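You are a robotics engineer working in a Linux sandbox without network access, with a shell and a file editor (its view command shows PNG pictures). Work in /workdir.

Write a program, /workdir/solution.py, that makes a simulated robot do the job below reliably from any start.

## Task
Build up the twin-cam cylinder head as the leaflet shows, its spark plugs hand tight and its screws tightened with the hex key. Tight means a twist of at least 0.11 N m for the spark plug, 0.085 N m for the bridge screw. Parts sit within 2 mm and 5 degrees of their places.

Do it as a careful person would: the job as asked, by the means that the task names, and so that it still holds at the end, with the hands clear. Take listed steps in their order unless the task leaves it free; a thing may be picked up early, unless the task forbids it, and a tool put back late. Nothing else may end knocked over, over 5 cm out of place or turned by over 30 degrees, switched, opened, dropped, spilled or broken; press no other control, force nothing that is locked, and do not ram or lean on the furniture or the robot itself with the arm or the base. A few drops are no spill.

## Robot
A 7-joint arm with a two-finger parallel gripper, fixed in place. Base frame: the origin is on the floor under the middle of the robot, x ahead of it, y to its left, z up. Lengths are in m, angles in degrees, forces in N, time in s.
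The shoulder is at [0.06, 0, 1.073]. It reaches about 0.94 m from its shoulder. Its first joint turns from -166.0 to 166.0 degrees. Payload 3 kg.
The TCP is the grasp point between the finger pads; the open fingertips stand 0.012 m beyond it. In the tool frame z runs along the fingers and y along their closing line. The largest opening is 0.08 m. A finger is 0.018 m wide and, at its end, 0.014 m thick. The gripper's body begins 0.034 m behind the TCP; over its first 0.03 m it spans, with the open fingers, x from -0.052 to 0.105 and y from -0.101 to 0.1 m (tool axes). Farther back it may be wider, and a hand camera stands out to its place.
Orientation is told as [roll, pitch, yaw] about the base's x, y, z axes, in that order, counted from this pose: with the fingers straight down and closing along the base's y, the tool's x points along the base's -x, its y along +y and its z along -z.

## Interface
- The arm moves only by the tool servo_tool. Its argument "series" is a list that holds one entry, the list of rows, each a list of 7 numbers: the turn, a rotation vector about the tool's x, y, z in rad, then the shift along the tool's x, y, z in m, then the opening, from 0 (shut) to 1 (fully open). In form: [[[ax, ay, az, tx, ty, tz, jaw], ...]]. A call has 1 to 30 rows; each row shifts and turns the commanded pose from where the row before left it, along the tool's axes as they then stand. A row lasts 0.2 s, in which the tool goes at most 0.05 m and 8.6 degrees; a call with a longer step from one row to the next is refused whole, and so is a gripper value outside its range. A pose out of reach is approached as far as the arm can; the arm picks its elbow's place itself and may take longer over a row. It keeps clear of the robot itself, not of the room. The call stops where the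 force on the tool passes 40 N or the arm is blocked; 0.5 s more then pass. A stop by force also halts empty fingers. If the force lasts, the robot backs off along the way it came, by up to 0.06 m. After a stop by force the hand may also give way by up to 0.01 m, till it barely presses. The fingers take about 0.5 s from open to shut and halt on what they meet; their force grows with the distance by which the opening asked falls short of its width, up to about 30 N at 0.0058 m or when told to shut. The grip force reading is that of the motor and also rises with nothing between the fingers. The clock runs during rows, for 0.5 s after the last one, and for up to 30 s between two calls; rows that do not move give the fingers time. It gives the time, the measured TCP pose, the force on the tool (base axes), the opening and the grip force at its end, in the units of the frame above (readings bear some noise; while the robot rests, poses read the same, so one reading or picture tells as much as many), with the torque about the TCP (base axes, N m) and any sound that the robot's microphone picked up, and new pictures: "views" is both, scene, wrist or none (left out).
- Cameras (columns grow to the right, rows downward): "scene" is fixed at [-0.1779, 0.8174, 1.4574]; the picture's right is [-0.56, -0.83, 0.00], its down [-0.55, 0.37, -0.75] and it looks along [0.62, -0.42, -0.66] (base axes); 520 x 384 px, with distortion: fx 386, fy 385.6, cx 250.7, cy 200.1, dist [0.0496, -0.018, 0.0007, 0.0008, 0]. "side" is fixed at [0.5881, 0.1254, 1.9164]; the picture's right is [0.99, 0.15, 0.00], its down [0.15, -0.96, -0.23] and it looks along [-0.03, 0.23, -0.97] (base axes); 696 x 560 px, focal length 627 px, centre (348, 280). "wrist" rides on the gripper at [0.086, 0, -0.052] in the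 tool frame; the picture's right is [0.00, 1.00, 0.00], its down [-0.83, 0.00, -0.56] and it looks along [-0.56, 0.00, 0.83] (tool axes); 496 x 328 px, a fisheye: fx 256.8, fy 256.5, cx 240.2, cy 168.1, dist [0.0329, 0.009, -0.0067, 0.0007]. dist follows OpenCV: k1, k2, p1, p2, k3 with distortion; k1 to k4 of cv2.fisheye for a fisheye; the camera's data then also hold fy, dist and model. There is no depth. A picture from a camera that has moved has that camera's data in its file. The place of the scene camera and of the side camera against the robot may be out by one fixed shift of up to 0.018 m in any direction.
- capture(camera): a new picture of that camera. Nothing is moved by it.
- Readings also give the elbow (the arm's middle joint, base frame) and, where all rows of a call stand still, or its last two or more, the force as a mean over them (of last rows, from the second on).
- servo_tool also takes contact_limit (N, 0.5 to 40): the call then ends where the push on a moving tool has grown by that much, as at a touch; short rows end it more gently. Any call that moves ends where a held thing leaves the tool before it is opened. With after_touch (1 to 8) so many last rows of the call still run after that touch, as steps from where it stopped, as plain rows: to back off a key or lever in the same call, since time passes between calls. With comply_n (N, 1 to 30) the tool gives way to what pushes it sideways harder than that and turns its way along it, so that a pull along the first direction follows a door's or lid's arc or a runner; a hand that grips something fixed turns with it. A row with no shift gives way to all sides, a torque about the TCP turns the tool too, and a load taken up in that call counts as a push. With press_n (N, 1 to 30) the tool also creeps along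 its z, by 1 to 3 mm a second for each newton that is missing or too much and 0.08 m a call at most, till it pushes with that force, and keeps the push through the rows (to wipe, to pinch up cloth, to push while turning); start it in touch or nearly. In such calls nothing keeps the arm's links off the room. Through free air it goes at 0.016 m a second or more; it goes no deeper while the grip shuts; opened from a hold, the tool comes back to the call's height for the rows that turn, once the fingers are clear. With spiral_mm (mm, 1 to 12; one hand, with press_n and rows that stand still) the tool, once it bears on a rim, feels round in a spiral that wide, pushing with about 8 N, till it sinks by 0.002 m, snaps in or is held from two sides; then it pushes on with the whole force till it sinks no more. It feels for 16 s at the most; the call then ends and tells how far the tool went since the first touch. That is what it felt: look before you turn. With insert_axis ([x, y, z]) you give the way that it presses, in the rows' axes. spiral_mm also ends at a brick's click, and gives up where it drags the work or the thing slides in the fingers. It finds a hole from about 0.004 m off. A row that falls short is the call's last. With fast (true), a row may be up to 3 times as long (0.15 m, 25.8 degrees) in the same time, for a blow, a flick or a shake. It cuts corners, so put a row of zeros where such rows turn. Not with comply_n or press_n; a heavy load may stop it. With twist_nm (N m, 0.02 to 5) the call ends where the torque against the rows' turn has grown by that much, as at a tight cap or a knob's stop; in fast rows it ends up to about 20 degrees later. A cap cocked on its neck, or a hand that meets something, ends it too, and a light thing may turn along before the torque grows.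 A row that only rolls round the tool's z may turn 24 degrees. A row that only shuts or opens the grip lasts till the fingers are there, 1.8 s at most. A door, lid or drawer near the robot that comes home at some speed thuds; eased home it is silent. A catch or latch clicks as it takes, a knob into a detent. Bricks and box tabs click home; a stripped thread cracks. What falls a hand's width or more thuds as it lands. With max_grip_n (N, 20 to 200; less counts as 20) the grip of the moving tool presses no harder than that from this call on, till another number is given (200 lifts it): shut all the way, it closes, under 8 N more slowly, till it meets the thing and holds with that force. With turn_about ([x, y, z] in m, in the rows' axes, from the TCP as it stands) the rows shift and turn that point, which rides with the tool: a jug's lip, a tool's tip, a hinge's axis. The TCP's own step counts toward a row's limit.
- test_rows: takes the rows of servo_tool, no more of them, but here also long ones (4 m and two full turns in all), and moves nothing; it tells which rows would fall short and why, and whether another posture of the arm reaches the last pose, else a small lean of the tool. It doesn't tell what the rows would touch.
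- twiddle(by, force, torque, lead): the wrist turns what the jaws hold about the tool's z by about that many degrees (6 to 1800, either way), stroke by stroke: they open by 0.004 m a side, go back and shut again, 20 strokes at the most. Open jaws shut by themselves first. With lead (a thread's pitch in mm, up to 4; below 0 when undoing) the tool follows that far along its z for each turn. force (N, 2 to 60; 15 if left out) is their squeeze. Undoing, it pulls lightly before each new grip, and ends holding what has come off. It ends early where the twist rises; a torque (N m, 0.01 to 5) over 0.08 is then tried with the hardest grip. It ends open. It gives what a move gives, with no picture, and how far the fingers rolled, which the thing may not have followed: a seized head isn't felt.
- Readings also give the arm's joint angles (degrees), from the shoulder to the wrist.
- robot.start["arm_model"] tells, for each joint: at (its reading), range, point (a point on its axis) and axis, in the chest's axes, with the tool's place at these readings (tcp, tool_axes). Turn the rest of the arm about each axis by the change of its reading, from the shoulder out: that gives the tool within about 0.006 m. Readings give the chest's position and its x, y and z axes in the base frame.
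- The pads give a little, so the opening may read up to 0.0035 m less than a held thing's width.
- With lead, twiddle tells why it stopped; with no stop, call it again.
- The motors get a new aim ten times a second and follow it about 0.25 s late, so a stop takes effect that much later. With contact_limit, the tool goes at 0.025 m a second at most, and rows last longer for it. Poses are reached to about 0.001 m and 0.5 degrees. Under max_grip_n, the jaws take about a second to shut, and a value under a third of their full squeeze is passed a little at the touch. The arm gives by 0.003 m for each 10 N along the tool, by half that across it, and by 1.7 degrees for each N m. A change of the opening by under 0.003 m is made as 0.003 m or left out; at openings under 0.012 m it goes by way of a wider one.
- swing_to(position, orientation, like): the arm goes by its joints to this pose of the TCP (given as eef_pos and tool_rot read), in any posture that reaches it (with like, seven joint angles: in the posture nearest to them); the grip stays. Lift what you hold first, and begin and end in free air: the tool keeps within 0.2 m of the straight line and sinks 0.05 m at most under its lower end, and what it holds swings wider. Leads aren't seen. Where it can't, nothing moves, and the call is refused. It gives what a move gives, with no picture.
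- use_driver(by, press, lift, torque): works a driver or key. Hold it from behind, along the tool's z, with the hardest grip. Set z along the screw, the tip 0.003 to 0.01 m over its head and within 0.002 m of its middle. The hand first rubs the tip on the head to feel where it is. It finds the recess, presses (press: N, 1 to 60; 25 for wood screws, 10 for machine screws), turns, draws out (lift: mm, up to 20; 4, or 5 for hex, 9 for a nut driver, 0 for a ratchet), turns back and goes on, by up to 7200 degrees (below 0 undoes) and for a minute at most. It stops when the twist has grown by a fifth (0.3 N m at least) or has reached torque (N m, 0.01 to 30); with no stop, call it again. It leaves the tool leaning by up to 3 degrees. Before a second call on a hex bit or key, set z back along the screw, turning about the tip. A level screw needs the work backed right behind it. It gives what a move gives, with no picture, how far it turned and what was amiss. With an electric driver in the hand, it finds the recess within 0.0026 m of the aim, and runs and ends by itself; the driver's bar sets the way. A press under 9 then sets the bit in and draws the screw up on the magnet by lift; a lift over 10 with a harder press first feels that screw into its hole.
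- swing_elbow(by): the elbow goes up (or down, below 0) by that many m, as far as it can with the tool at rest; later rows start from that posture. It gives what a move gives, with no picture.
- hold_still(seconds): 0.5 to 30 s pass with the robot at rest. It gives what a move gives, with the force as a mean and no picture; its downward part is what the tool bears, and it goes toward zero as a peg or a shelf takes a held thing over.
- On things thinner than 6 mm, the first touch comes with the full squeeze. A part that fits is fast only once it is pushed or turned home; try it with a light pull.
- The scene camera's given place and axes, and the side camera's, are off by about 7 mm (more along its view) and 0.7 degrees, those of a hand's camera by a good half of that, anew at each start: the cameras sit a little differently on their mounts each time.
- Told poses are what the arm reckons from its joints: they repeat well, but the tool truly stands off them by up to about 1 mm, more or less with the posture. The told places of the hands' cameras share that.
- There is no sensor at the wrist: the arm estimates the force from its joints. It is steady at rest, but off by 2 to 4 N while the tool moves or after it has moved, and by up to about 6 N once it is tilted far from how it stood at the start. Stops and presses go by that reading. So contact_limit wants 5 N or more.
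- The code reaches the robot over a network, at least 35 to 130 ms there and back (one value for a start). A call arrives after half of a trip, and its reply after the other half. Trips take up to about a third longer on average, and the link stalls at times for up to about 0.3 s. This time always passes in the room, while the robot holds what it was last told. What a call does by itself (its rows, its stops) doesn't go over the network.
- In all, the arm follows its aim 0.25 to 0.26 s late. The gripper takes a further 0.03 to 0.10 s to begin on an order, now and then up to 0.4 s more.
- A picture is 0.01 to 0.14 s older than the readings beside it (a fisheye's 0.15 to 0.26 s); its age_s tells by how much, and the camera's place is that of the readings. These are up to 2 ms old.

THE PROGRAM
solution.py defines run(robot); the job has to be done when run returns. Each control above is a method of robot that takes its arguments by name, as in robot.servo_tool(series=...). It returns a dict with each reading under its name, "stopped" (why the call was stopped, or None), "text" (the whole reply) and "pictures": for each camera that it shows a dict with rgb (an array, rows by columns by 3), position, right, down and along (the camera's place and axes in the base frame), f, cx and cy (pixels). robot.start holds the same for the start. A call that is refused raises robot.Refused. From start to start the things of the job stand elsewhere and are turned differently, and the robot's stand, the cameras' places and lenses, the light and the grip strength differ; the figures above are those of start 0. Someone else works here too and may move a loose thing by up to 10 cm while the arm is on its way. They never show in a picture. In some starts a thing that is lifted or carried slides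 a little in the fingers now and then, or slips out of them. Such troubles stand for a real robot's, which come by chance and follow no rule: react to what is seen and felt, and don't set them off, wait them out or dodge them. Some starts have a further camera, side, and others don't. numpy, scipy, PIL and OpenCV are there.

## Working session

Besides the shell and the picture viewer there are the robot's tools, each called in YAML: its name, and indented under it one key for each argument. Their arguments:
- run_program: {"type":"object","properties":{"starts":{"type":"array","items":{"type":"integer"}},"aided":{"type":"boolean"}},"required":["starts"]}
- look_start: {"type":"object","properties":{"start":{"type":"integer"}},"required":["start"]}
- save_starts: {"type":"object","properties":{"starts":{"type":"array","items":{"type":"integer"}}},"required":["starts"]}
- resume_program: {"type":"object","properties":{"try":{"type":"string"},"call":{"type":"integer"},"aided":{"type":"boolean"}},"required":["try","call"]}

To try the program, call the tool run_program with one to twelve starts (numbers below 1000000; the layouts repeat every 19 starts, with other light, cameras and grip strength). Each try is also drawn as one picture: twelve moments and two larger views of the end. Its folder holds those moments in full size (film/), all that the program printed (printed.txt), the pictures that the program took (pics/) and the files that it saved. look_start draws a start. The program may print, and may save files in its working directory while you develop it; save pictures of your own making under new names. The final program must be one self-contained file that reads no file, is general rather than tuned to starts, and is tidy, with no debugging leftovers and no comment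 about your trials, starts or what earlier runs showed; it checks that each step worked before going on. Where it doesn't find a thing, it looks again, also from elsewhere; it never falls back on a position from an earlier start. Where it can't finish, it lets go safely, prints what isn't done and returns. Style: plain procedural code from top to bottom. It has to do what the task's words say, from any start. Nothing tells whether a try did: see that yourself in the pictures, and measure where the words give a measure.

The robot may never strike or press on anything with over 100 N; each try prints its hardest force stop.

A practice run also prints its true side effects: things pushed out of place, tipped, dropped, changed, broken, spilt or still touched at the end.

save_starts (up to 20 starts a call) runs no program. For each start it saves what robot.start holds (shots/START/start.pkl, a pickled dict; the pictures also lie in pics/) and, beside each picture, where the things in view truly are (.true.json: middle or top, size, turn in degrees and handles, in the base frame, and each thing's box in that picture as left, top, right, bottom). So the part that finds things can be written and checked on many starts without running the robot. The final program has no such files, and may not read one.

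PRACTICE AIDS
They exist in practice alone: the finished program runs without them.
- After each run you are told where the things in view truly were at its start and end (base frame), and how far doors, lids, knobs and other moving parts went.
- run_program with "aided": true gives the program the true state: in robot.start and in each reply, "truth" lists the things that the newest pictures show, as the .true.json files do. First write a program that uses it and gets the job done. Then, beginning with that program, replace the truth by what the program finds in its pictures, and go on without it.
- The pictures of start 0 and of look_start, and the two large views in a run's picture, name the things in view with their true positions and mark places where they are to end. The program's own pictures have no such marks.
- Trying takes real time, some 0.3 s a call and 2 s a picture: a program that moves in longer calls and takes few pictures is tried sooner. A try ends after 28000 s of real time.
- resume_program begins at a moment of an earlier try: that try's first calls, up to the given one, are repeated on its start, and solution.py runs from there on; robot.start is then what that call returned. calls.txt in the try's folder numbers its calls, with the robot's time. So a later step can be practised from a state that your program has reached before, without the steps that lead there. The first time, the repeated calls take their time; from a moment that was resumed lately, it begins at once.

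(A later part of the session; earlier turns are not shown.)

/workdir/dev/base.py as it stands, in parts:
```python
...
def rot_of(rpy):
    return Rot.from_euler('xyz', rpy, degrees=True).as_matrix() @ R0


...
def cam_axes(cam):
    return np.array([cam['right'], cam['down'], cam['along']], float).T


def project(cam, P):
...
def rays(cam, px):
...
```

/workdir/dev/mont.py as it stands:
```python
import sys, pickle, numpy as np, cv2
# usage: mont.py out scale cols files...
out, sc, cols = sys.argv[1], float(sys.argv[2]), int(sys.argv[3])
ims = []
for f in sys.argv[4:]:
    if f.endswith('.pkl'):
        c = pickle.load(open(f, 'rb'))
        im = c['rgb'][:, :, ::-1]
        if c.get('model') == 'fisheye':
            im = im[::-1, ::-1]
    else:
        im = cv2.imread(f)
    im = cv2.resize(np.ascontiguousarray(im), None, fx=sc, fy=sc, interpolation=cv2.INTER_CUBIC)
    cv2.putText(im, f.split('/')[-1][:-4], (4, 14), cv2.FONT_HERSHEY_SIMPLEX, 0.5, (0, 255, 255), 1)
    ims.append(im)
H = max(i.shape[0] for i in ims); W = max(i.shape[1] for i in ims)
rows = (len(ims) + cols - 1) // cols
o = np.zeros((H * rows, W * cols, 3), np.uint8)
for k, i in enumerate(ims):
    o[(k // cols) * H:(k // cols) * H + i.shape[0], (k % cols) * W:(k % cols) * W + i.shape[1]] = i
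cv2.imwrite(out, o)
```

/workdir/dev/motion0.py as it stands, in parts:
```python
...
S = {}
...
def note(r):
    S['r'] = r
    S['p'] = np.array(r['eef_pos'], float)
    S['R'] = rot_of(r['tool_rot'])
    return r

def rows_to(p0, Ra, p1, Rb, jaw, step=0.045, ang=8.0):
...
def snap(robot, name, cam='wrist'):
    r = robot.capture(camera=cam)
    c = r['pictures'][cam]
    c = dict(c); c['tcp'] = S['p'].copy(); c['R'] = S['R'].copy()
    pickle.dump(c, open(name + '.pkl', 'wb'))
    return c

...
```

View /tmp/a.png

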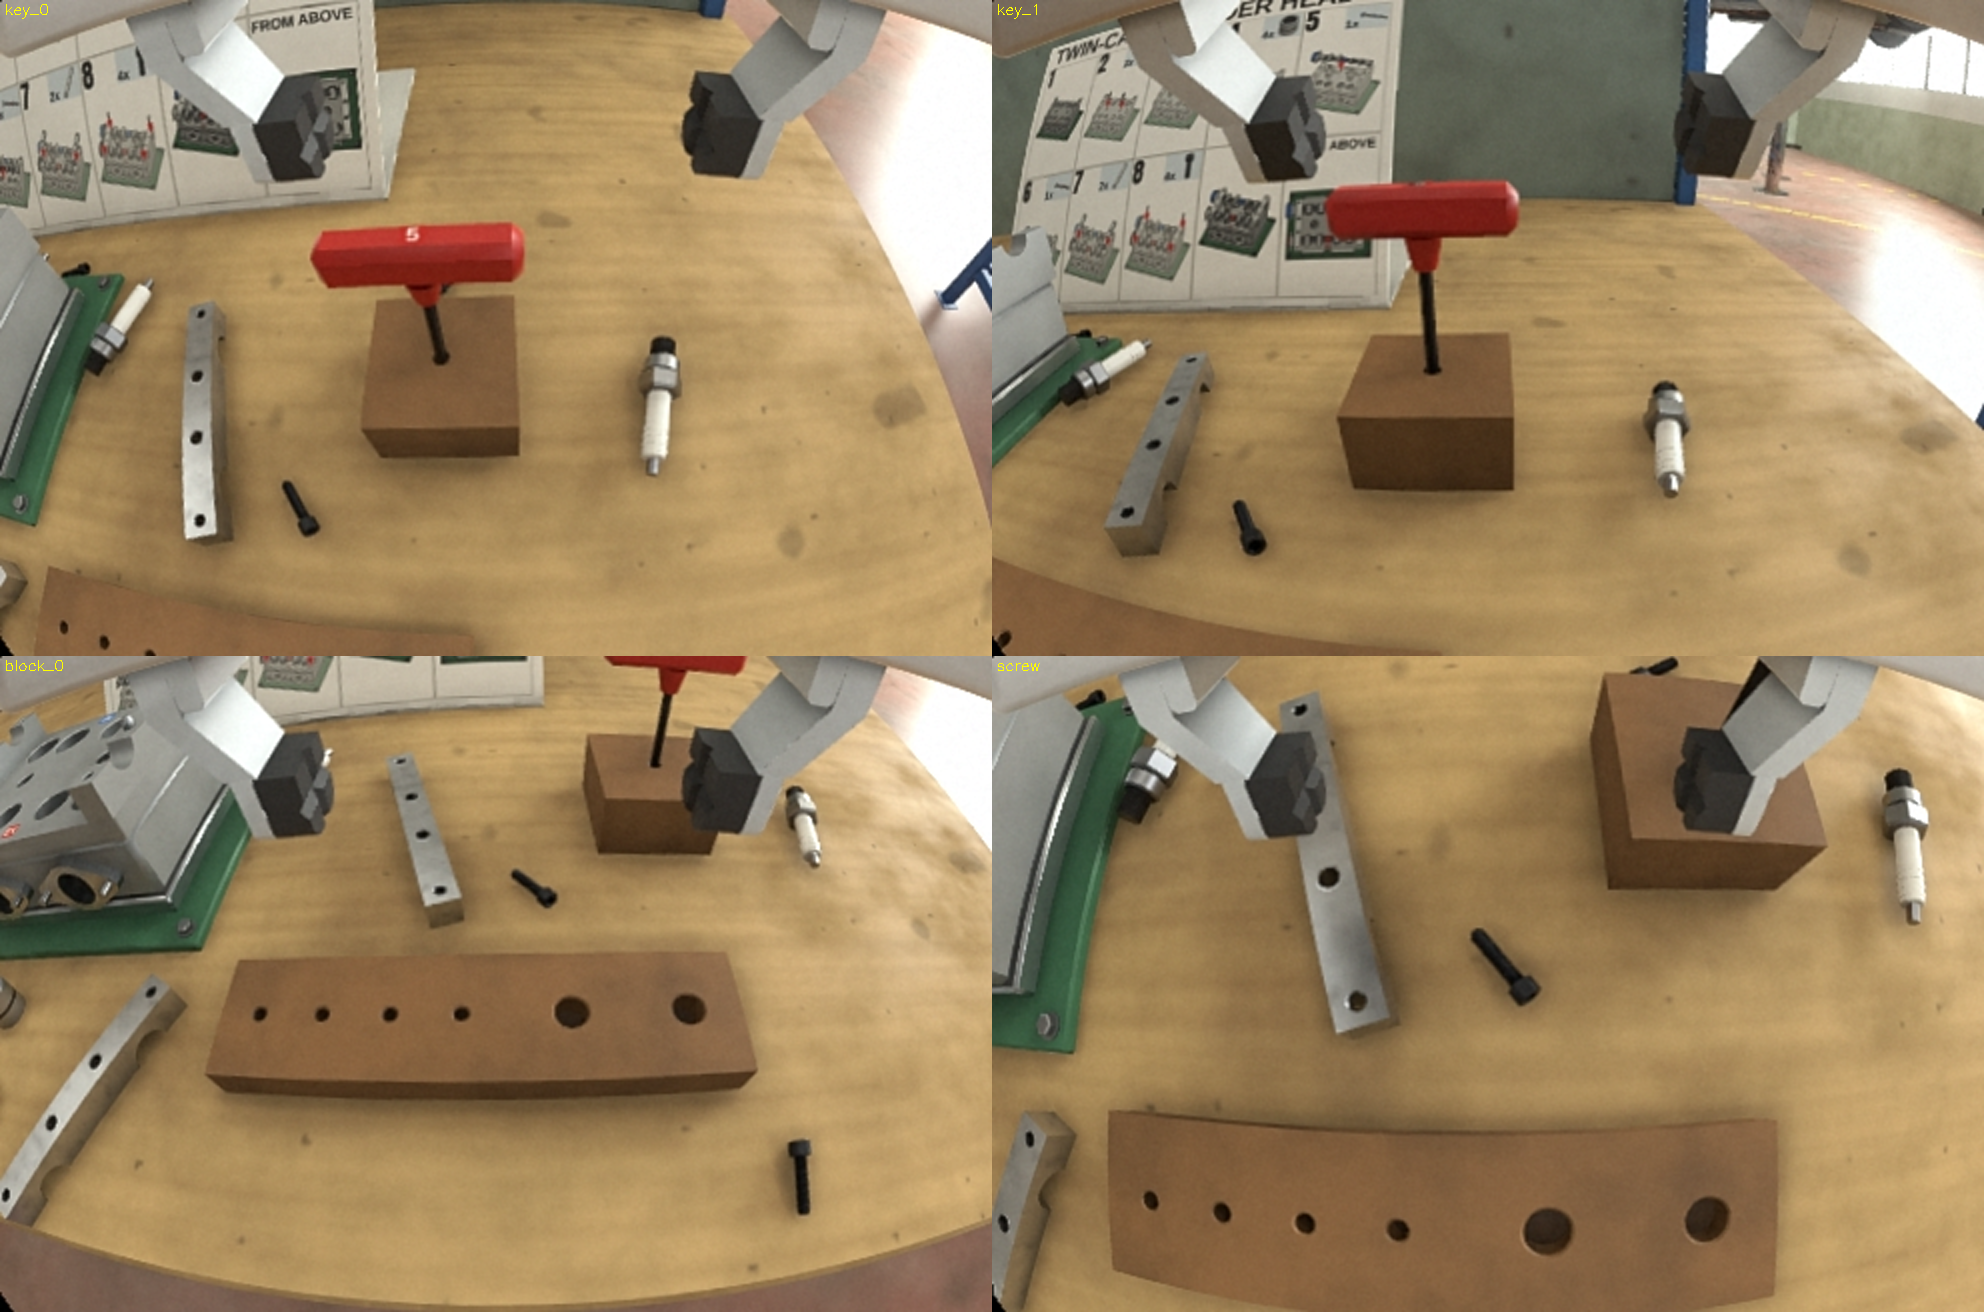

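View /tmp/b.png

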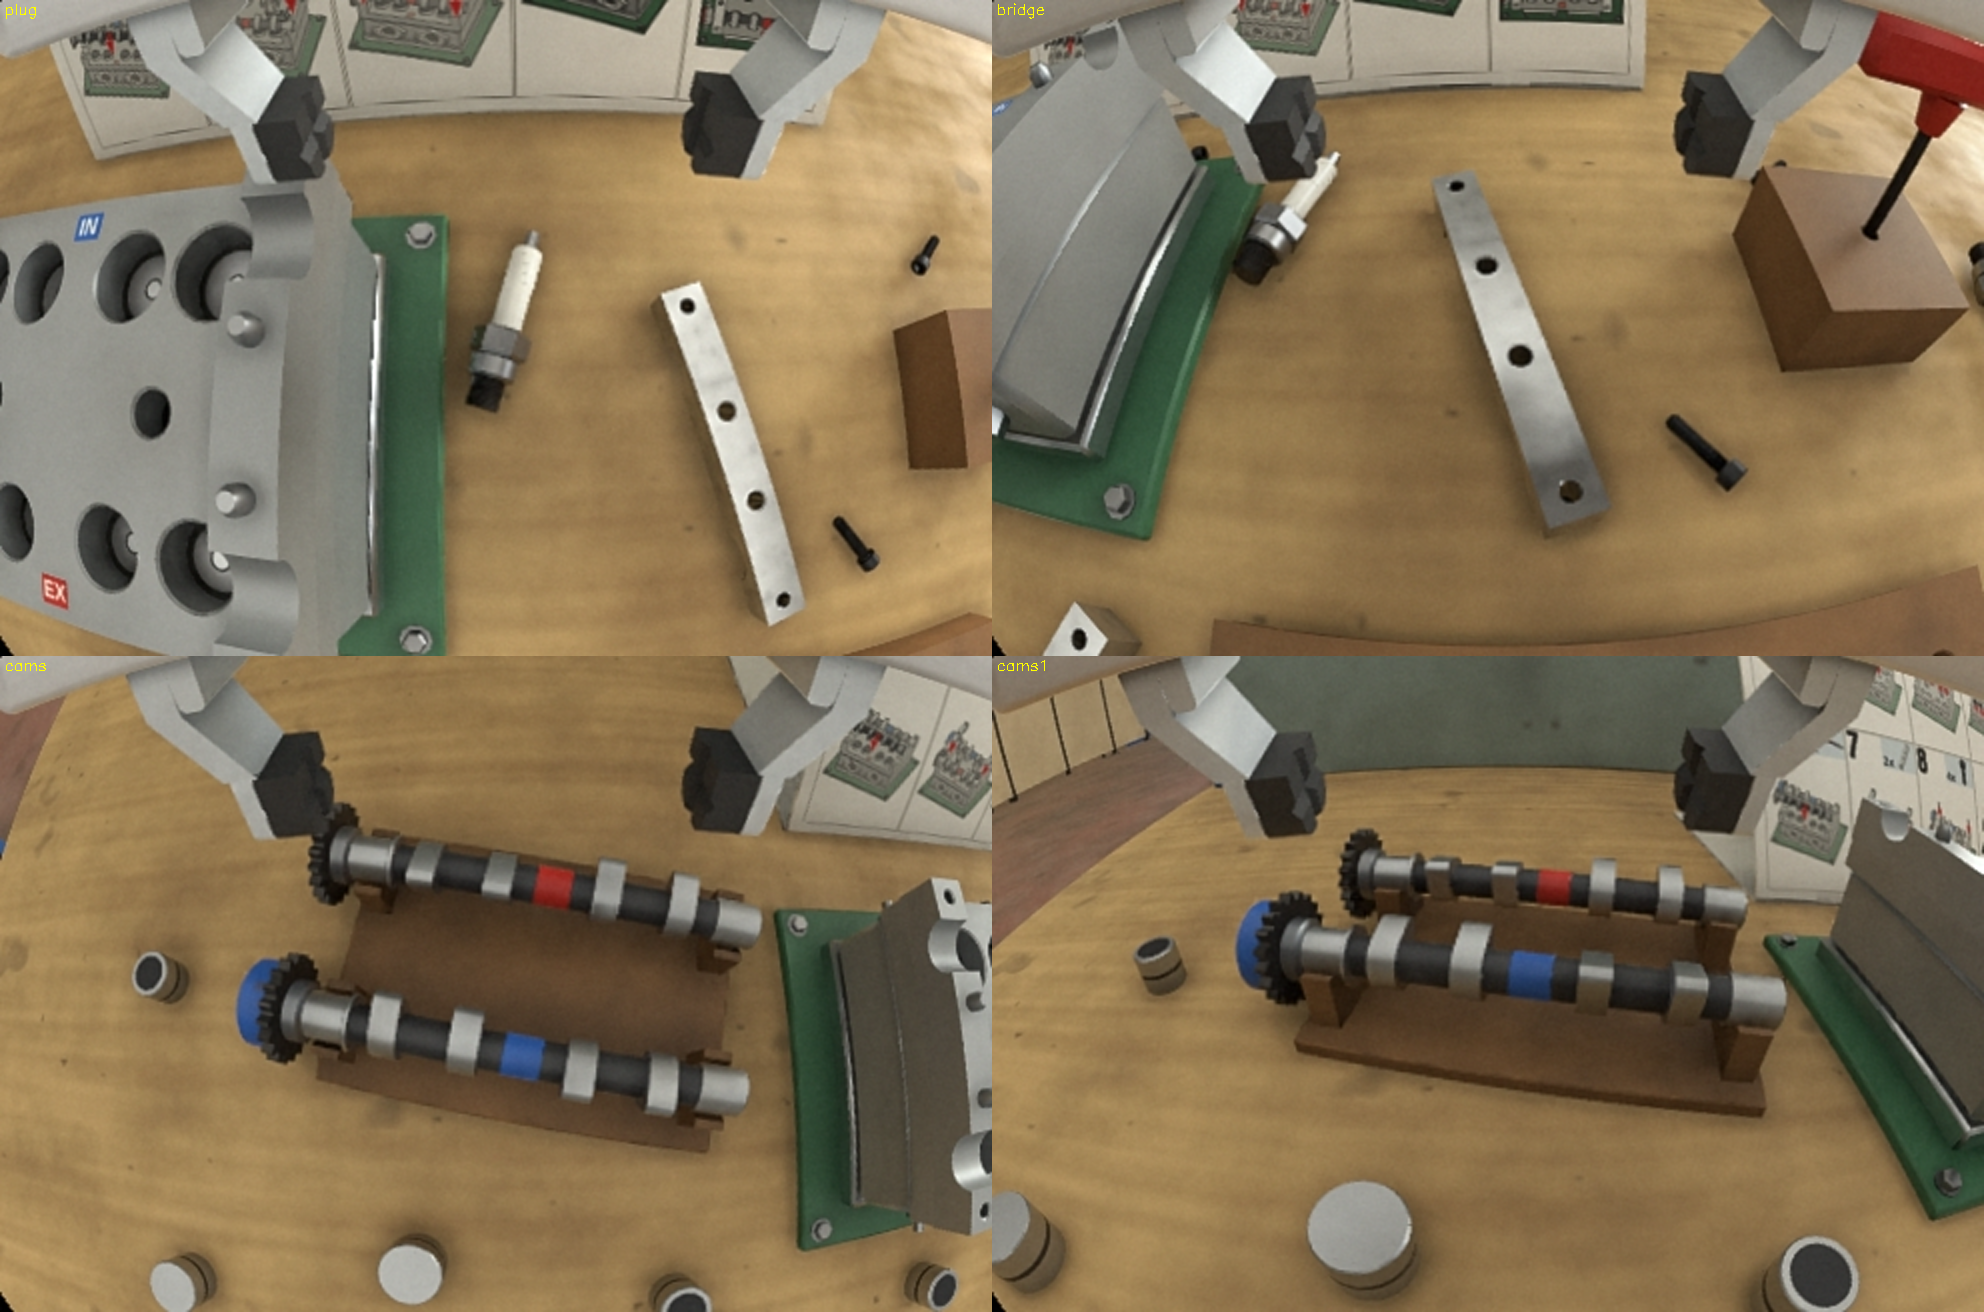

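```bash
cd /workdir/dev && cat > tri.py <<'EOF'
from base import *
import pickle
R='../runs/003_start2/'
def L(n,R=R): return pickle.load(open(R+n+'.pkl','rb'))
def px(X,Y): 
    X%=992; Y%=656
    return [495-(X-0.5)/2, 327-(Y-0.5)/2]
def tri(obs):
    A=np.zeros((3,3)); b=np.zeros(3)
    for c,p in obs:
        d=rays(c,p); M=np.eye(3)-np.outer(d,d); A+=M; b+=M@c['position']
    P=np.linalg.solve(A,b)
    return P,[np.round(project(c,P)-p,1) for c,p in obs]
if __name__=='__main__':
    top,h0,h90,low=[L(n) for n in ['head_top','head_0','head_90','head_low']]
    pts={'plugL':[(379,348),(1332,313),(482,833),(1353,943)],
     'plugR':[(559,347),(1565,311),(476,996),(1559,941)],
     'scrEL':[(276,491),(1139,448),(352,744),(1157,955)],
     'scrER':[(668,490),(1755,455),(242,1091),(1740,951)],
     'scrIR':[(666,198),(1667,150),(704,1091),None],
     'scrIL':[(269,208),None,(616,738),None],
     'ex1':[(346,438),(1264,423),(393,813),(1274,993)],
     'ex2':[(418,437),(1363,425),(381,863),(1370,993)],
     'ex3':[(522,437),(1520,427),(362,957),(1518,992)],
     'ex4':[(596,435),(1629,425),(346,1041),(1622,991)],
     'in1':[(342,259),(1315,231),(575,810),(1342,910)],
     'in4':[(594,255),(1599,224),(606,1040),(1587,908)],
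     'ex4stem':[(592,432),(1620,438),(357,1057),None],
     'dowRE':[(675,393),(1730,305),(388,1088),(1690,888)],
     'dowRI':[(673,300),(1700,217),(541,1090),None],
     'boltR':[None,(1714,566),(291,1212),(1751,1214)],
     }
    for k,v in pts.items():
        P,e=tri([(c,px(*p)) for c,p in zip([top,h0,h90,low],v) if p])
        print(k,np.round(P,4),np.round(np.abs(e).max(),1))
    k0,k1,b0=L('key_0'),L('key_1'),L('block_0')
    for k,v in {'keyhole':[(441,358),(1432,371),(655,764)],'key5':[(412,235),(1417,184),None],'keyneck':[(430,305),(1425,271),(670,693)]}.items():
        P,e=tri([(c,px(*p)) for c,p in zip([k0,k1,b0],v) if p]); print(k,np.round(P,4),np.round(np.abs(e).max(),1))
    s=L('screw')
    for a,b in zip([(260,1014),(322,1014),(390,1014),(461,1013),(572,1012),(689,1009)],[(1151,1200),(1222,1212),(1305,1223),(1398,1230),(1548,1230),(1707,1219)]):
        P,e=tri([(b0,px(*a)),(s,px(*b))]); print('blk',np.round(P,4),np.round(np.abs(e).max(),1))
EOF
python3 tri.py
```

```text
plugL [ 0.6594 -0.1097  0.8197] 0.7
plugR [ 0.66   -0.1917  0.8199] 1.1
scrEL [ 0.5964 -0.0657  0.8425] 1.0
scrER [ 0.5983 -0.2368  0.8426] 1.1
scrIR [ 0.7229 -0.2359  0.8425] 0.6
scrIL [ 0.7218 -0.063   0.8415] 0.6
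ex1 [ 0.617  -0.0928  0.8191] 0.9
ex2 [ 0.6178 -0.127   0.8192] 0.5
ex3 [ 0.6182 -0.175   0.8192] 0.6
ex4 [ 0.6183 -0.2088  0.8193] 0.9
in1 [ 0.701  -0.0924  0.8194] 1.1
in4 [ 0.7018 -0.2085  0.8199] 1.2
ex4stem [ 0.6181 -0.2089  0.8065] 1.1
dowRE [ 0.6418 -0.2363  0.8486] 1.2
dowRI [ 0.6792 -0.2362  0.8479] 0.6
boltR [ 0.5792 -0.2582  0.7507] 0.1
keyhole [ 0.6707 -0.5261  0.7749] 1.0
key5 [ 0.6691 -0.5255  0.8586] 0.4
keyneck [ 0.6677 -0.5264  0.8227] 1.7
blk [ 0.5185 -0.3299  0.7506] 1.7
blk [ 0.5189 -0.3602  0.751 ] 1.6
blk [ 0.5191 -0.3907  0.7514] 1.5
blk [ 0.5195 -0.4208  0.7519] 1.5
blk [ 0.5201 -0.4665  0.7514] 0.9
blk [ 0.5202 -0.517   0.7521] 0.4
```

```bash
cd /workdir/dev && python3 -c "
from base import *
import pickle
ims=[]
for i in range(19):
    s=pickle.load(open(f'../shots/{i}/start.pkl','rb'))
    c=s['pictures']['wrist']; R=rot_of(s['tool_rot'])
    t=R.T@(c['position']-s['eef_pos']); A=R.T@cam_axes(c)
    print(i,np.round(t,4),np.round(A[:,2],4),np.round(A[:,0],4),c['f'],c['fy'],c['cx'],c['cy'],c['dist'],s['opening'])
    im=c['rgb'][215:,60:440,::-1].copy()
    for y in (-0.04,0.04):
        for x in (-0.009,0.009):
            p=project(c,s['eef_pos']+R@[x,y,0.012])-[60,215]
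            cv2.circle(im,(int(round(p[0])),int(round(p[1]))),1,(0,255,0),-1)
    ims.append(im)
ims.append(ims[0]*0)
o=np.vstack([np.hstack(ims[k*4:k*4+4]) for k in range(5)])
cv2.imwrite('/tmp/a.png',cv2.resize(o,None,fx=1.3,fy=1.3,interpolation=cv2.INTER_CUBIC))
"

```

```text
0 [ 0.0862  0.0005 -0.0514] [-0.5625 -0.0012  0.8268] [-1.2e-03  1.0e+00  6.0e-04] 256.8 256.5 240.2 168.1 [ 0.0329  0.009  -0.0067  0.0007] 0.0801
1 [ 0.0861 -0.0004 -0.0518] [-5.608e-01 -7.000e-04  8.280e-01] [8.0e-04 1.0e+00 1.4e-03] 256.8 256.5 240.2 168.1 [ 0.0329  0.009  -0.0067  0.0007] 0.08
2 [ 0.0862 -0.0003 -0.0518] [-0.5617  0.      0.8274] [8.e-04 1.e+00 6.e-04] 256.8 256.5 240.2 168.1 [ 0.0329  0.009  -0.0067  0.0007] 0.0801
3 [ 0.0865 -0.     -0.0519] [-5.634e-01 -5.000e-04  8.262e-01] [-1.2e-03  1.0e+00 -2.0e-04] 256.8 256.5 240.2 168.1 [ 0.0329  0.009  -0.0067  0.0007] 0.08
4 [ 0.0866 -0.0004 -0.0515] [-0.5633  0.001   0.8263] [-4.0e-04  1.0e+00 -1.5e-03] 256.8 256.5 240.2 168.1 [ 0.0329  0.009  -0.0067  0.0007] 0.08
5 [ 0.0865 -0.0005 -0.0516] [-5.629e-01  2.000e-04  8.265e-01] [-8.e-04  1.e+00 -8.e-04] 256.8 256.5 240.2 168.1 [ 0.0329  0.009  -0.0067  0.0007] 0.08
6 [ 0.0866  0.0005 -0.0518] [-0.5626  0.0012  0.8268] [ 5.e-04  1.e+00 -1.e-03] 256.8 256.5 240.2 168.1 [ 0.0329  0.009  -0.0067  0.0007] 0.0799
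7 [ 0.0862  0.0004 -0.0519] [-5.630e-01 -4.000e-04  8.265e-01] [0.0014 1.     0.0014] 256.8 256.5 240.2 168.1 [ 0.0329  0.009  -0.0067  0.0007] 0.0801
8 [ 0.0866 -0.0002 -0.0517] [-5.615e-01  8.000e-04  8.275e-01] [1.7e-03 1.0e+00 2.0e-04] 256.8 256.5 240.2 168.1 [ 0.0329  0.009  -0.0067  0.0007] 0.08
9 [ 0.0863 -0.0004 -0.0516] [-0.5611  0.001   0.8277] [-5.0e-04  1.0e+00 -1.5e-03] 256.8 256.5 240.2 168.1 [ 0.0329  0.009  -0.0067  0.0007] 0.0801
10 [ 0.0871 -0.0001 -0.0506] [-0.564   0.      0.8258] [1.4e-03 1.0e+00 9.0e-04] 256.8 256.5 240.2 168.1 [ 0.0329  0.009  -0.0067  0.0007] 0.0802
11 [ 0.0859  0.0005 -0.0515] [-0.5628  0.002   0.8265] [ 7.0e-04  1.0e+00 -1.9e-03] 256.8 256.5 240.2 168.1 [ 0.0329  0.009  -0.0067  0.0007] 0.0799
12 [ 0.0861  0.0002 -0.0516] [-5.615e-01  7.000e-04  8.275e-01] [ 1.e-03  1.e+00 -2.e-04] 256.8 256.5 240.2 168.1 [ 0.0329  0.009  -0.0067  0.0007] 0.0799
13 [ 0.0868  0.0001 -0.0516] [-5.611e-01 -3.000e-04  8.277e-01] [-7.e-04  1.e+00 -1.e-04] 256.8 256.5 240.2 168.1 [ 0.0329  0.009  -0.0067  0.0007] 0.0799
14 [ 0.0863  0.0005 -0.0516] [-0.5627 -0.001   0.8267] [-6.e-04  1.e+00  7.e-04] 256.8 256.5 240.2 168.1 [ 0.0329  0.009  -0.0067  0.0007] 0.08
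15 [ 0.086   0.0005 -0.0514] [-5.629e-01 -8.000e-04  8.265e-01] [9.0e-04 1.0e+00 1.6e-03] 256.8 256.5 240.2 168.1 [ 0.0329  0.009  -0.0067  0.0007] 0.08
16 [ 0.086   0.0004 -0.0516] [-0.5619 -0.0018  0.8271] [-7.0e-04  1.0e+00  1.6e-03] 256.8 256.5 240.2 168.1 [ 0.0329  0.009  -0.0067  0.0007] 0.08
17 [ 0.086  -0.0002 -0.0514] [-5.622e-01 -4.000e-04  8.270e-01] [-1.2e-03  1.0e+00 -3.0e-04] 256.8 256.5 240.2 168.1 [ 0.0329  0.009  -0.0067  0.0007] 0.08
18 [ 0.0859  0.0006 -0.0515] [-5.625e-01 -7.000e-04  8.267e-01] [-1.3e-03  1.0e+00 -1.0e-04] 256.8 256.5 240.2 168.1 [ 0.0329  0.009  -0.0067  0.0007] 0.08
```

View /tmp/a.png

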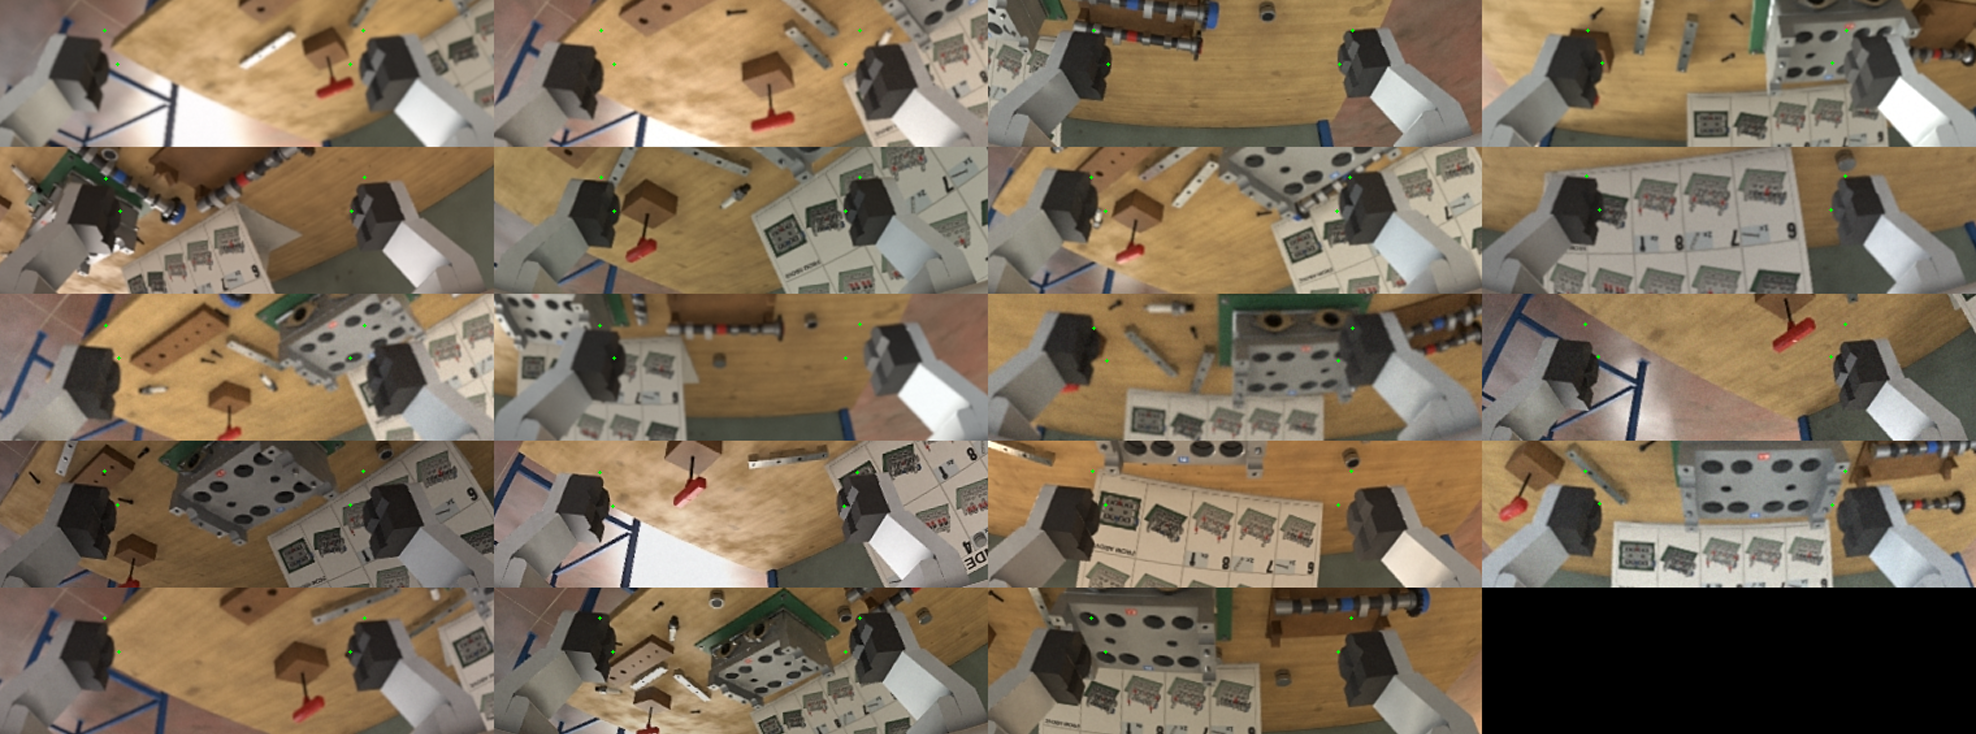

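```bash
cd /workdir/dev && python3 -c "
from tri import *
import glob
for f in sorted(glob.glob(R+'*.pkl')):
    c=pickle.load(open(f,'rb'))
    t=c['R'].T@(c['position']-c['tcp']); A=c['R'].T@cam_axes(c)
    print(f.split('/')[-1][:-4].ljust(10),np.round(t*1000,1),np.round(Rot.from_matrix(A).as_euler('zyx',degrees=True),2),c['age_s'])
"; sed -n '1,200p' ../runs/003_start2/printed.txt | grep -c move; ls ../runs/003_start2/pics | head; python3 -c "
from PIL import Image
print(Image.open('/workdir/runs/003_start2/film/05_30s.png').size)"

```

```text
block_0    [ 86.   -0.3 -51.9] [ 8.995e+01 -3.413e+01 -3.000e-02] 0.244
block_1    [ 86.   -0.7 -51.8] [ 9.001e+01 -3.421e+01  3.000e-02] 0.239
bridge     [ 86.1  -0.5 -51.4] [ 9.005e+01 -3.417e+01  9.000e-02] 0.251
cams       [ 86.2  -0.3 -51.6] [ 9.005e+01 -3.417e+01  6.000e-02] 0.25
cams1      [ 86.3  -0.4 -51.6] [ 8.992e+01 -3.422e+01 -6.000e-02] 0.255
head_0     [ 86.1  -0.2 -51.4] [ 8.996e+01 -3.419e+01 -3.000e-02] 0.251
head_90    [ 86.8  -0.2 -51.6] [ 9.004e+01 -3.416e+01  2.000e-02] 0.247
head_low   [ 86.4  -0.9 -51.6] [ 9.014e+01 -3.415e+01  4.000e-02] 0.227
head_m90   [ 86.1  -0.1 -51.8] [ 8.995e+01 -3.425e+01 -2.000e-02] 0.249
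head_top   [ 85.   -0.3 -49.5] [ 8.999e+01 -3.385e+01 -8.000e-02] 0.224
key_0      [ 86.3  -0.1 -51. ] [ 8.995e+01 -3.411e+01 -5.000e-02] 0.229
key_1      [ 86.2  -0.2 -51.5] [ 89.92 -34.25  -0.12] 0.25
leaf_0_0   [ 86.3  -0.3 -51.8] [ 9.000e+01 -3.419e+01  1.000e-02] 0.25
leaf_0_1   [ 86.4  -0.3 -51.5] [ 8.995e+01 -3.417e+01 -2.000e-02] 0.251
leaf_0_2   [ 86.2  -0.3 -51.9] [ 8.999e+01 -3.416e+01  1.000e-02] 0.235
leaf_0_3   [ 86.4  -0.3 -51.7] [ 8.998e+01 -3.416e+01  1.000e-02] 0.245
leaf_0_4   [ 86.3  -0.4 -51.6] [ 90.02 -34.2    0.  ] 0.256
leaf_1_0   [ 86.4  -0.9 -51.6] [ 9.003e+01 -3.418e+01  8.000e-02] 0.246
leaf_1_1   [ 86.3  -0.4 -51.3] [ 90.04 -34.19   0.1 ] 0.25
leaf_1_2   [ 86.   -0.2 -51.8] [ 8.993e+01 -3.418e+01  1.000e-02] 0.25
leaf_1_3   [ 86.3  -0.5 -51.6] [ 8.998e+01 -3.417e+01  3.000e-02] 0.251
leaf_1_4   [ 86.3  -0.7 -51.5] [ 8.997e+01 -3.418e+01  1.000e-02] 0.245
leaf_all   [ 86.5  -0.3 -51.5] [ 8.996e+01 -3.420e+01 -5.000e-02] 0.242
plug       [ 85.9  -0.1 -51.7] [ 8.995e+01 -3.416e+01 -4.000e-02] 0.25
screw      [ 86.9  -1.4 -51.8] [ 8.995e+01 -3.448e+01 -5.000e-02] 0.239
tappets    [ 86.5  -0.3 -51.6] [ 9.001e+01 -3.416e+01  8.000e-02] 0.255
30
000_scene.json
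000_scene.png
000_side.json
000_side.png
000_wrist.json
000_wrist.png
004_wrist.json
004_wrist.png
006_wrist.json
006_wrist.png
(640, 400)
```

```bash
cd /workdir/dev && cat > e2.py <<'EOF'

def show(tag, r, p=None, R=None):
    e = (np.array(r['eef_pos']) - p) * 1000
    a = np.degrees(Rot.from_matrix(rot_of(r['tool_rot']) @ R.T).as_rotvec())
    print(tag, r['t'], np.round(e, 1), np.round(a, 1), r['wrist_force'], r['stopped'])

def run(robot):
    note(robot.start)
    for p, rpy in [([0.55, -0.1, 1.0], [0, 0, 0]), ([0.7, -0.17, 0.96], [0, 30, 0]), ([0.5, 0.1, 0.9], [0, 0, 60]), ([0.5, -0.4, 0.95], [0, -40, -40])]:
        p = np.array(p); R = rot_of(rpy)
        rows = rows_to(S['p'], S['R'], p, R, 1.0)
        r = note(robot.servo_tool(series=[rows])); show('moved', r, p, R)
        for i in range(2):
            r = note(robot.hold_still(seconds=0.5)); show(' hold', r, p, R)
        for i in range(2):
            r = note(robot.servo_tool(series=[[[0, 0, 0, 0, 0, 0, 1]]])); show(' zero', r, p, R)
        for i in range(4):
            r = note(robot.servo_tool(series=[rows_to(S['p'], S['R'], p, R, 1.0)])); show(' corr', r, p, R)
        for i in range(4):
            r = note(robot.servo_tool(series=[[[0, 0, 0, 0.0003, 0, 0, 1]]])); show(' x.3', r, p, R)
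        for i in range(2):
            r = note(robot.servo_tool(series=[[[0, 0, 0, 0, 0, 0.01, 1]] * 2])); show(' z20', r, p, R)
    r = robot.test_rows(series=[[[0, 0, 0, 0, 0, -0.9, 1]]])
    print(r)
    r = robot.test_rows(series=[[[0, 0, 0, 0, 0, -0.05, 1]]])
    print(r)
    r = robot.test_rows(series=[[[0, 0, 3.5, 0, 0, 0, 1]]])
    print(r)
    r = robot.swing_to(position=[0.5, 0.0, 1.0], orientation=[0, 0, 0]); print(r['text'])
    r = robot.swing_to(position=[0.5, 0.0, 1.0], orientation=[0, 0, 170]); print(r['text'])
    r = robot.swing_to(position=[0.5, 0.0, 1.0], orientation=[0, 0, 0], like=[0, 0, 0, 120, 0, 60, 0]); print(r['text'])
    r = robot.swing_elbow(by=-0.1); print(r['text'])
    r = robot.capture(camera='wrist'); print(r['text'], r.keys())
    note(r) if 'eef_pos' in r else None
    note(robot.hold_still(seconds=0.5))
    # show the hand to the scene camera
    sc = robot.start['pictures']['scene']
    p = sc['position'] + 0.42 * sc['along'] + [0, 0, -0.04]
    for k, rpy in enumerate([[0, 0, -70], [0, 0, 20], [0, -45, -70], [-45, 0, 20]]):
        try:
            note(robot.swing_to(position=list(map(float, p)), orientation=rpy))
            note(robot.hold_still(seconds=0.5))
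            snap(robot, f'hand_{k}', 'scene')
        except robot.Refused as e:
            print('refused', e)
EOF
cat base.py motion0.py e2.py > ../solution.py
```

```text
(no output)
```

run_program:
  starts: [2]

```text
start 2: the program ran to its end; ended at 93 s after 81 calls; force stops 0; side effects: none; picture: runs/004_start2/film.png
truly, at the start (base frame, m): large tappet middle [0.574, 0.169, 0.752], turned -38.0 degrees; large tappet middle [0.496, 0.015, 0.752], turned 67.0 degrees; large tappet middle [0.548, 0.299, 0.752], turned 24.0 degrees; large tappet middle [0.485, 0.118, 0.752], turned 28.0 degrees; small tappet middle [0.718, 0.321, 0.752], turned -123.0 degrees; small tappet middle [0.463, -0.135, 0.752], turned -45.0 degrees; small tappet middle [0.55, 0.041, 0.752], turned 28.0 degrees; small tappet middle [0.524, -0.124, 0.752], turned 35.0 degrees; inlet camshaft middle [0.677, 0.13, 0.776], turned -102.0 degrees; exhaust camshaft middle [0.754, 0.108, 0.776], turned -102.0 degrees; bearing bridge middle [0.471, -0.232, 0.749], turned 63.0 degrees; bearing bridge middle [0.647, -0.388, 0.749], turned -73.0 degrees; spark plug middle [0.654, -0.633, 0.75], turned -103.0 degrees; spark plug middle [0.706, -0.297, 0.75], turned -107.0 degrees; bridge screw middle [0.601, -0.452, 0.744], turned 108.0 degrees; bridge screw middle [0.442, -0.559, 0.744], turned 105.0 degrees
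truly, at the end (base frame, m): large tappet middle [0.574, 0.169, 0.752], turned -38.0 degrees; large tappet middle [0.496, 0.015, 0.752], turned 67.0 degrees; large tappet middle [0.548, 0.299, 0.752], turned 24.0 degrees; large tappet middle [0.485, 0.118, 0.752], turned 28.0 degrees; small tappet middle [0.718, 0.321, 0.752], turned -123.0 degrees; small tappet middle [0.463, -0.135, 0.752], turned -45.0 degrees; small tappet middle [0.55, 0.041, 0.752], turned 28.0 degrees; small tappet middle [0.524, -0.124, 0.752], turned 35.0 degrees; inlet camshaft middle [0.677, 0.13, 0.776], turned -102.0 degrees; exhaust camshaft middle [0.754, 0.108, 0.776], turned -102.0 degrees; bearing bridge middle [0.471, -0.232, 0.749], turned 63.0 degrees; bearing bridge middle [0.647, -0.388, 0.749], turned -73.0 degrees; spark plug middle [0.654, -0.633, 0.75], turned -103.0 degrees; spark plug middle [0.706, -0.297, 0.75], turned -107.0 degrees; bridge screw middle [0.601, -0.452, 0.744], turned 108.0 degrees; bridge screw middle [0.442, -0.559, 0.744], turned 105.0 degrees
 [ 0.3 -0.3 -0.4] [ 0.1 -0.2 -0.1] [0.4, 2.5, 0.1] None
 x.3 55.8 [ 0.  -0.2 -0.2] [ 0.1 -0.2 -0.1] [0.8, 3.0, -0.1] None
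 x.3 56.6 [ 0.  -0.2 -0.2] [ 0.1 -0.2 -0.1] [0.8, 3.0, -0.1] None
 x.3 57.4 [ 0.  -0.2 -0.2] [ 0.1 -0.2 -0.1] [0.8, 2.9, -0.1] None
 x.3 58.2 [-0.9  0.3  0.2] [ 0.1 -0.2 -0.2] [1.2, 2.7, -0.1] None
 z20 59.2 [  8.9  -7.7 -15.6] [ 0.1 -0.2 -0.2] [1.1, 2.8, -0.3] None
 z20 60.2 [ 19.4 -16.1 -30.9] [ 0.1 -0.2 -0.2] [0.5, 2.7, -0.5] None
{'stopped': None, 'text': "would fall short: row 1 (row 1: the arm would meet the robot's body; short by 0.04 m and 0.0 degrees; another posture of the arm reaches the last pose)", 'would fall short': "row 1 (row 1: the arm would meet the robot's body; short by 0.04 m and 0.0 degrees; another posture of the arm reaches the last pose)", 'pictures': {}}
{'stopped': None, 'text': 'every row is in reach', 'every row is in reach': '', 'pictures': {}}
{'stopped': None, 'text': 'every row is in reach', 'every row is in reach': '', 'pictures': {}}
t: 63.6
eef_pos: [0.4994, 0.0002, 0.9994]
tool_rot: [-0.1, 0.1, 0.0]
wrist_force: [0.7, 0.1, -0.5]
torque: [-0.04, 0.04, 0.0]
opening: 0.0801
gripper_force: 0.0
joint angles: [-59.0, -24.2, 58.2, 143.4, 25.7, 52.9, -19.4]
elbow: [0.0742, 0.113, 1.3789]
chest position: [-0.0001, 0.0, 1.073]
chest axes: [[1.0, 0.0001, 0.0001], [-0.0001, 1.0, 0.0], [-0.0001, 0.0, 1.0]]
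t: 67.6
eef_pos: [0.5, -0.0003, 0.9997]
tool_rot: [-0.2, 0.1, 170.3]
wrist_force: [-0.8, 0.9, -0.8]
torque: [-0.16, -0.03, 0.06]
opening: 0.0801
gripper_force: 0.1
joint angles: [49.4, -19.6, -49.1, 144.0, -19.0, 50.6, -155.9]
elbow: [0.0711, -0.0828, 1.3888]
chest position: [0.0, 0.0, 1.073]
chest axes: [[1.0, 0.0, 0.0], [0.0, 1.0, 0.0], [0.0, 0.0, 1.0]]
t: 72.0
eef_pos: [0.5004, -0.0005, 0.9997]
tool_rot: [-0.2, 0.1, -0.2]
wrist_force: [0.3, 0.4, 2.3]
torque: [-0.08, 0.17, -0.06]
opening: 0.0801
gripper_force: 0.0
joint angles: [-1.1, -12.8, 1.1, 144.3, 0.0, 48.6, 0.1]
elbow: [0.0701, 0.0009, 1.3991]
chest position: [0.0, 0.0, 1.073]
chest axes: [[1.0, 0.0, 0.0], [0.0, 1.0, 0.0], [0.0, 0.0, 1.0]]
t: 74.5
eef_pos: [0.5006, 0.0, 1.0003]
tool_rot: [-0.2, 0.0, -0.1]
wrist_force: [2.0, 0.1, -0.9]
torque: [0.0, 0.27, -0.11]
opening: 0.0801
gripper_force: 0.0
joint angles: [-78.0, -47.4, 72.8, 140.5, 49.4, 67.4, -36.7]
elbow: [0.092, 0.2281, 1.305]
chest position: [0.0001, 0.0002, 1.073]
chest axes: [[1.0, 0.0, 0.0], [0.0, 1.0, -0.0001], [0.0, 0.0001, 1.0]]
taken dict_keys(['stopped', 'text', 'taken', 'pictures'])
```

```bash
cd /workdir && head -62 runs/004_start2/printed.txt; cd dev; python3 mont.py /tmp/a.png 1.8 2 ../runs/004_start2/hand_*.pkl
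```

```text
moved 3.1 [0.5 1.4 0.5] [0.  0.  0.1] [-1.7, 1.3, 1.5] None
 hold 4.2 [0.4 1.4 0.4] [0. 0. 0.] [-1.7, 1.3, 1.5] None
 hold 5.3 [0.4 1.4 0.4] [0. 0. 0.] [-1.7, 1.4, 1.5] None
 zero 6.9 [0.2 0.3 0.2] [0. 0. 0.] [-0.8, 1.3, 0.6] None
 zero 7.7 [0.2 0.3 0.3] [0. 0. 0.] [-0.9, 1.1, 0.6] None
 corr 8.5 [0.2 0.4 0.2] [0. 0. 0.] [-0.9, 1.2, 0.6] None
 corr 9.3 [-0.1 -0.4 -0.7] [0. 0. 0.] [-0.8, 1.0, 0.4] None
 corr 10.1 [ 0.2  0.1 -0.2] [0. 0. 0.] [-0.5, 1.2, 0.4] None
 corr 10.9 [-0.1  0.1  1. ] [0. 0. 0.] [-0.5, 1.3, 0.7] None
 x.3 11.7 [-0.1  0.1  1. ] [0. 0. 0.] [-0.4, 1.4, 0.5] None
 x.3 12.5 [-0.1  0.1  1. ] [0. 0. 0.] [-0.4, 1.3, 0.6] None
 x.3 13.3 [-0.9  0.4  1.1] [0. 0. 0.] [-0.7, 1.2, -0.1] None
 x.3 14.1 [-0.8  0.4  1.1] [0. 0. 0.] [-0.6, 1.2, -0.1] None
 z20 15.1 [ -1.5   0.2 -19.8] [0. 0. 0.] [-0.4, 0.9, -0.1] None
 z20 16.1 [ -1.1   0.2 -39.6] [0.  0.1 0. ] [-0.9, 1.7, -0.4] None
moved 17.7 [-0.2  0.4  1.4] [-0.1 -0.   0.2] [0.4, -0.1, 2.1] None
 hold 18.8 [ 0.1 -0.1  0.4] [-0.2 -0.   0.2] [-0.7, 0.4, 1.5] None
 hold 19.9 [ 0.1 -0.2  0.4] [-0.2 -0.   0.2] [-0.7, 0.3, 1.5] None
 zero 20.7 [ 0.1 -0.2  0.4] [-0.2 -0.   0.2] [-0.7, 0.3, 1.6] None
 zero 21.5 [ 0.1 -0.2  0.4] [-0.2 -0.   0.2] [-0.7, 0.3, 1.6] None
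 corr 22.3 [0.2 0.3 0.4] [ 0.2 -0.1 -0.2] [0.0, -0.4, 1.4] None
 corr 23.1 [-0.2 -0.3 -0.5] [ 0.2 -0.1 -0.1] [0.5, -0.1, 1.4] None
 corr 23.9 [-0.3 -0.5  0.6] [-0.3 -0.   0.2] [-1.3, -1.0, 0.7] None
 corr 24.7 [ 0.4  1.2 -0.6] [-0.2 -0.   0.2] [-1.6, -1.5, 0.8] None
 x.3 25.5 [ 0.4  1.2 -0.4] [-0.2 -0.   0.2] [-1.6, -1.5, 0.7] None
 x.3 26.3 [ 0.4  1.2 -0.4] [-0.2 -0.   0.2] [-1.6, -1.5, 0.8] None
 x.3 27.1 [-0.3  0.7  0.4] [-0.2 -0.   0.2] [-1.9, -1.8, 1.2] None
 x.3 27.9 [-0.4  0.5  0.2] [-0.2 -0.   0.2] [-1.8, -1.8, 1.3] None
 z20 28.9 [-11.3   0.9 -17.3] [-0.2  0.1  0.2] [-1.3, -0.4, 1.9] None
 z20 29.9 [-21.3   0.8 -34.4] [-0.2 -0.   0.2] [-0.3, -1.7, 0.0] None
moved 32.4 [1.5 1.3 1.5] [0.1 0.1 0. ] [1.2, 1.3, -0.7] None
 hold 33.4 [1.9 0.8 1.4] [ 0.2  0.3 -0.2] [1.3, 2.0, -0.6] None
 hold 34.5 [1.9 0.8 1.4] [ 0.2  0.3 -0.2] [1.3, 1.9, -0.7] None
 zero 35.3 [1.9 0.8 1.4] [ 0.2  0.3 -0.2] [1.3, 1.9, -0.6] None
 zero 36.1 [1.9 0.8 1.4] [ 0.2  0.3 -0.2] [1.4, 2.0, -0.6] None
 corr 36.9 [-0.4  0.3 -0.3] [-0.  -0.2 -0.2] [1.8, 2.2, -0.9] None
 corr 37.7 [-0.1  0.4  0.1] [-0.  -0.2 -0.2] [1.8, 2.1, -0.5] None
 corr 38.5 [0.  0.4 0.1] [0.2 0.3 0.3] [1.1, 2.4, -0.7] None
 corr 39.4 [ 0.6 -0.5  0.2] [-0.  -0.2 -0.1] [0.0, 2.0, -0.8] None
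 x.3 40.2 [ 0.6 -0.7  0.1] [-0.  -0.2 -0.2] [-0.2, 2.1, -0.8] None
 x.3 41.0 [ 0.2 -1.9 -0.3] [-0.  -0.2 -0.2] [-0.3, 1.6, -1.1] None
 x.3 41.8 [ 0.2 -1.9 -0.3] [-0.  -0.2 -0.2] [-0.3, 1.7, -1.1] None
 x.3 42.6 [ 0.2 -1.9 -0.3] [-0.  -0.2 -0.2] [-0.2, 1.7, -1.1] None
 z20 43.6 [  0.   -1.7 -19.8] [-0.  -0.2 -0.2] [-0.4, 1.8, 0.9] None
 z20 44.6 [ -0.5  -2.5 -40.1] [-0.1 -0.1 -0.2] [0.2, 0.8, -0.1] None
moved 48.0 [ 1.3  1.  -0.2] [ 0.2 -0.3  0.4] [1.7, 4.5, 0.5] None
 hold 49.1 [ 1.1  0.9 -0.1] [ 0.1 -0.2  0.4] [1.9, 4.3, 0.5] None
 hold 50.2 [1.1 0.9 0. ] [ 0.1 -0.2  0.4] [1.9, 4.3, 0.5] None
 zero 51.0 [1.1 0.9 0. ] [ 0.1 -0.2  0.4] [1.9, 4.3, 0.4] None
 zero 51.8 [1.1 0.9 0. ] [ 0.1 -0.2  0.4] [1.9, 4.4, 0.5] None
 corr 52.6 [-0.3 -0.4  0.1] [ 0.3  0.3 -0.1] [0.7, 4.6, -0.3] None
 corr 53.4 [1.3 0.1 0.3] [-0.4 -0.  -0.1] [0.8, 4.0, 0.5] None
 corr 54.2 [-0.8  0.  -0.4] [ 0.1 -0.2 -0.2] [0.9, 3.3, -0.4] None
 corr 55.0 [ 0.3 -0.3 -0.4] [ 0.1 -0.2 -0.1] [0.4, 2.5, 0.1] None
 x.3 55.8 [ 0.  -0.2 -0.2] [ 0.1 -0.2 -0.1] [0.8, 3.0, -0.1] None
 x.3 56.6 [ 0.  -0.2 -0.2] [ 0.1 -0.2 -0.1] [0.8, 3.0, -0.1] None
 x.3 57.4 [ 0.  -0.2 -0.2] [ 0.1 -0.2 -0.1] [0.8, 2.9, -0.1] None
 x.3 58.2 [-0.9  0.3  0.2] [ 0.1 -0.2 -0.2] [1.2, 2.7, -0.1] None
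 z20 59.2 [  8.9  -7.7 -15.6] [ 0.1 -0.2 -0.2] [1.1, 2.8, -0.3] None
 z20 60.2 [ 19.4 -16.1 -30.9] [ 0.1 -0.2 -0.2] [0.5, 2.7, -0.5] None
{'stopped': None, 'text': "would fall short: row 1 (row 1: the arm would meet the robot's body; short by 0.04 m and 0.0 degrees; another posture of the arm reaches the last pose)", 'would fall short': "row 1 (row 1: the arm would meet the robot's body; short by 0.04 m and 0.0 degrees; another posture of the arm reaches the last pose)", 'pictures': {}}
{'stopped': None, 'text': 'every row is in reach', 'every row is in reach': '', 'pictures': {}}
```

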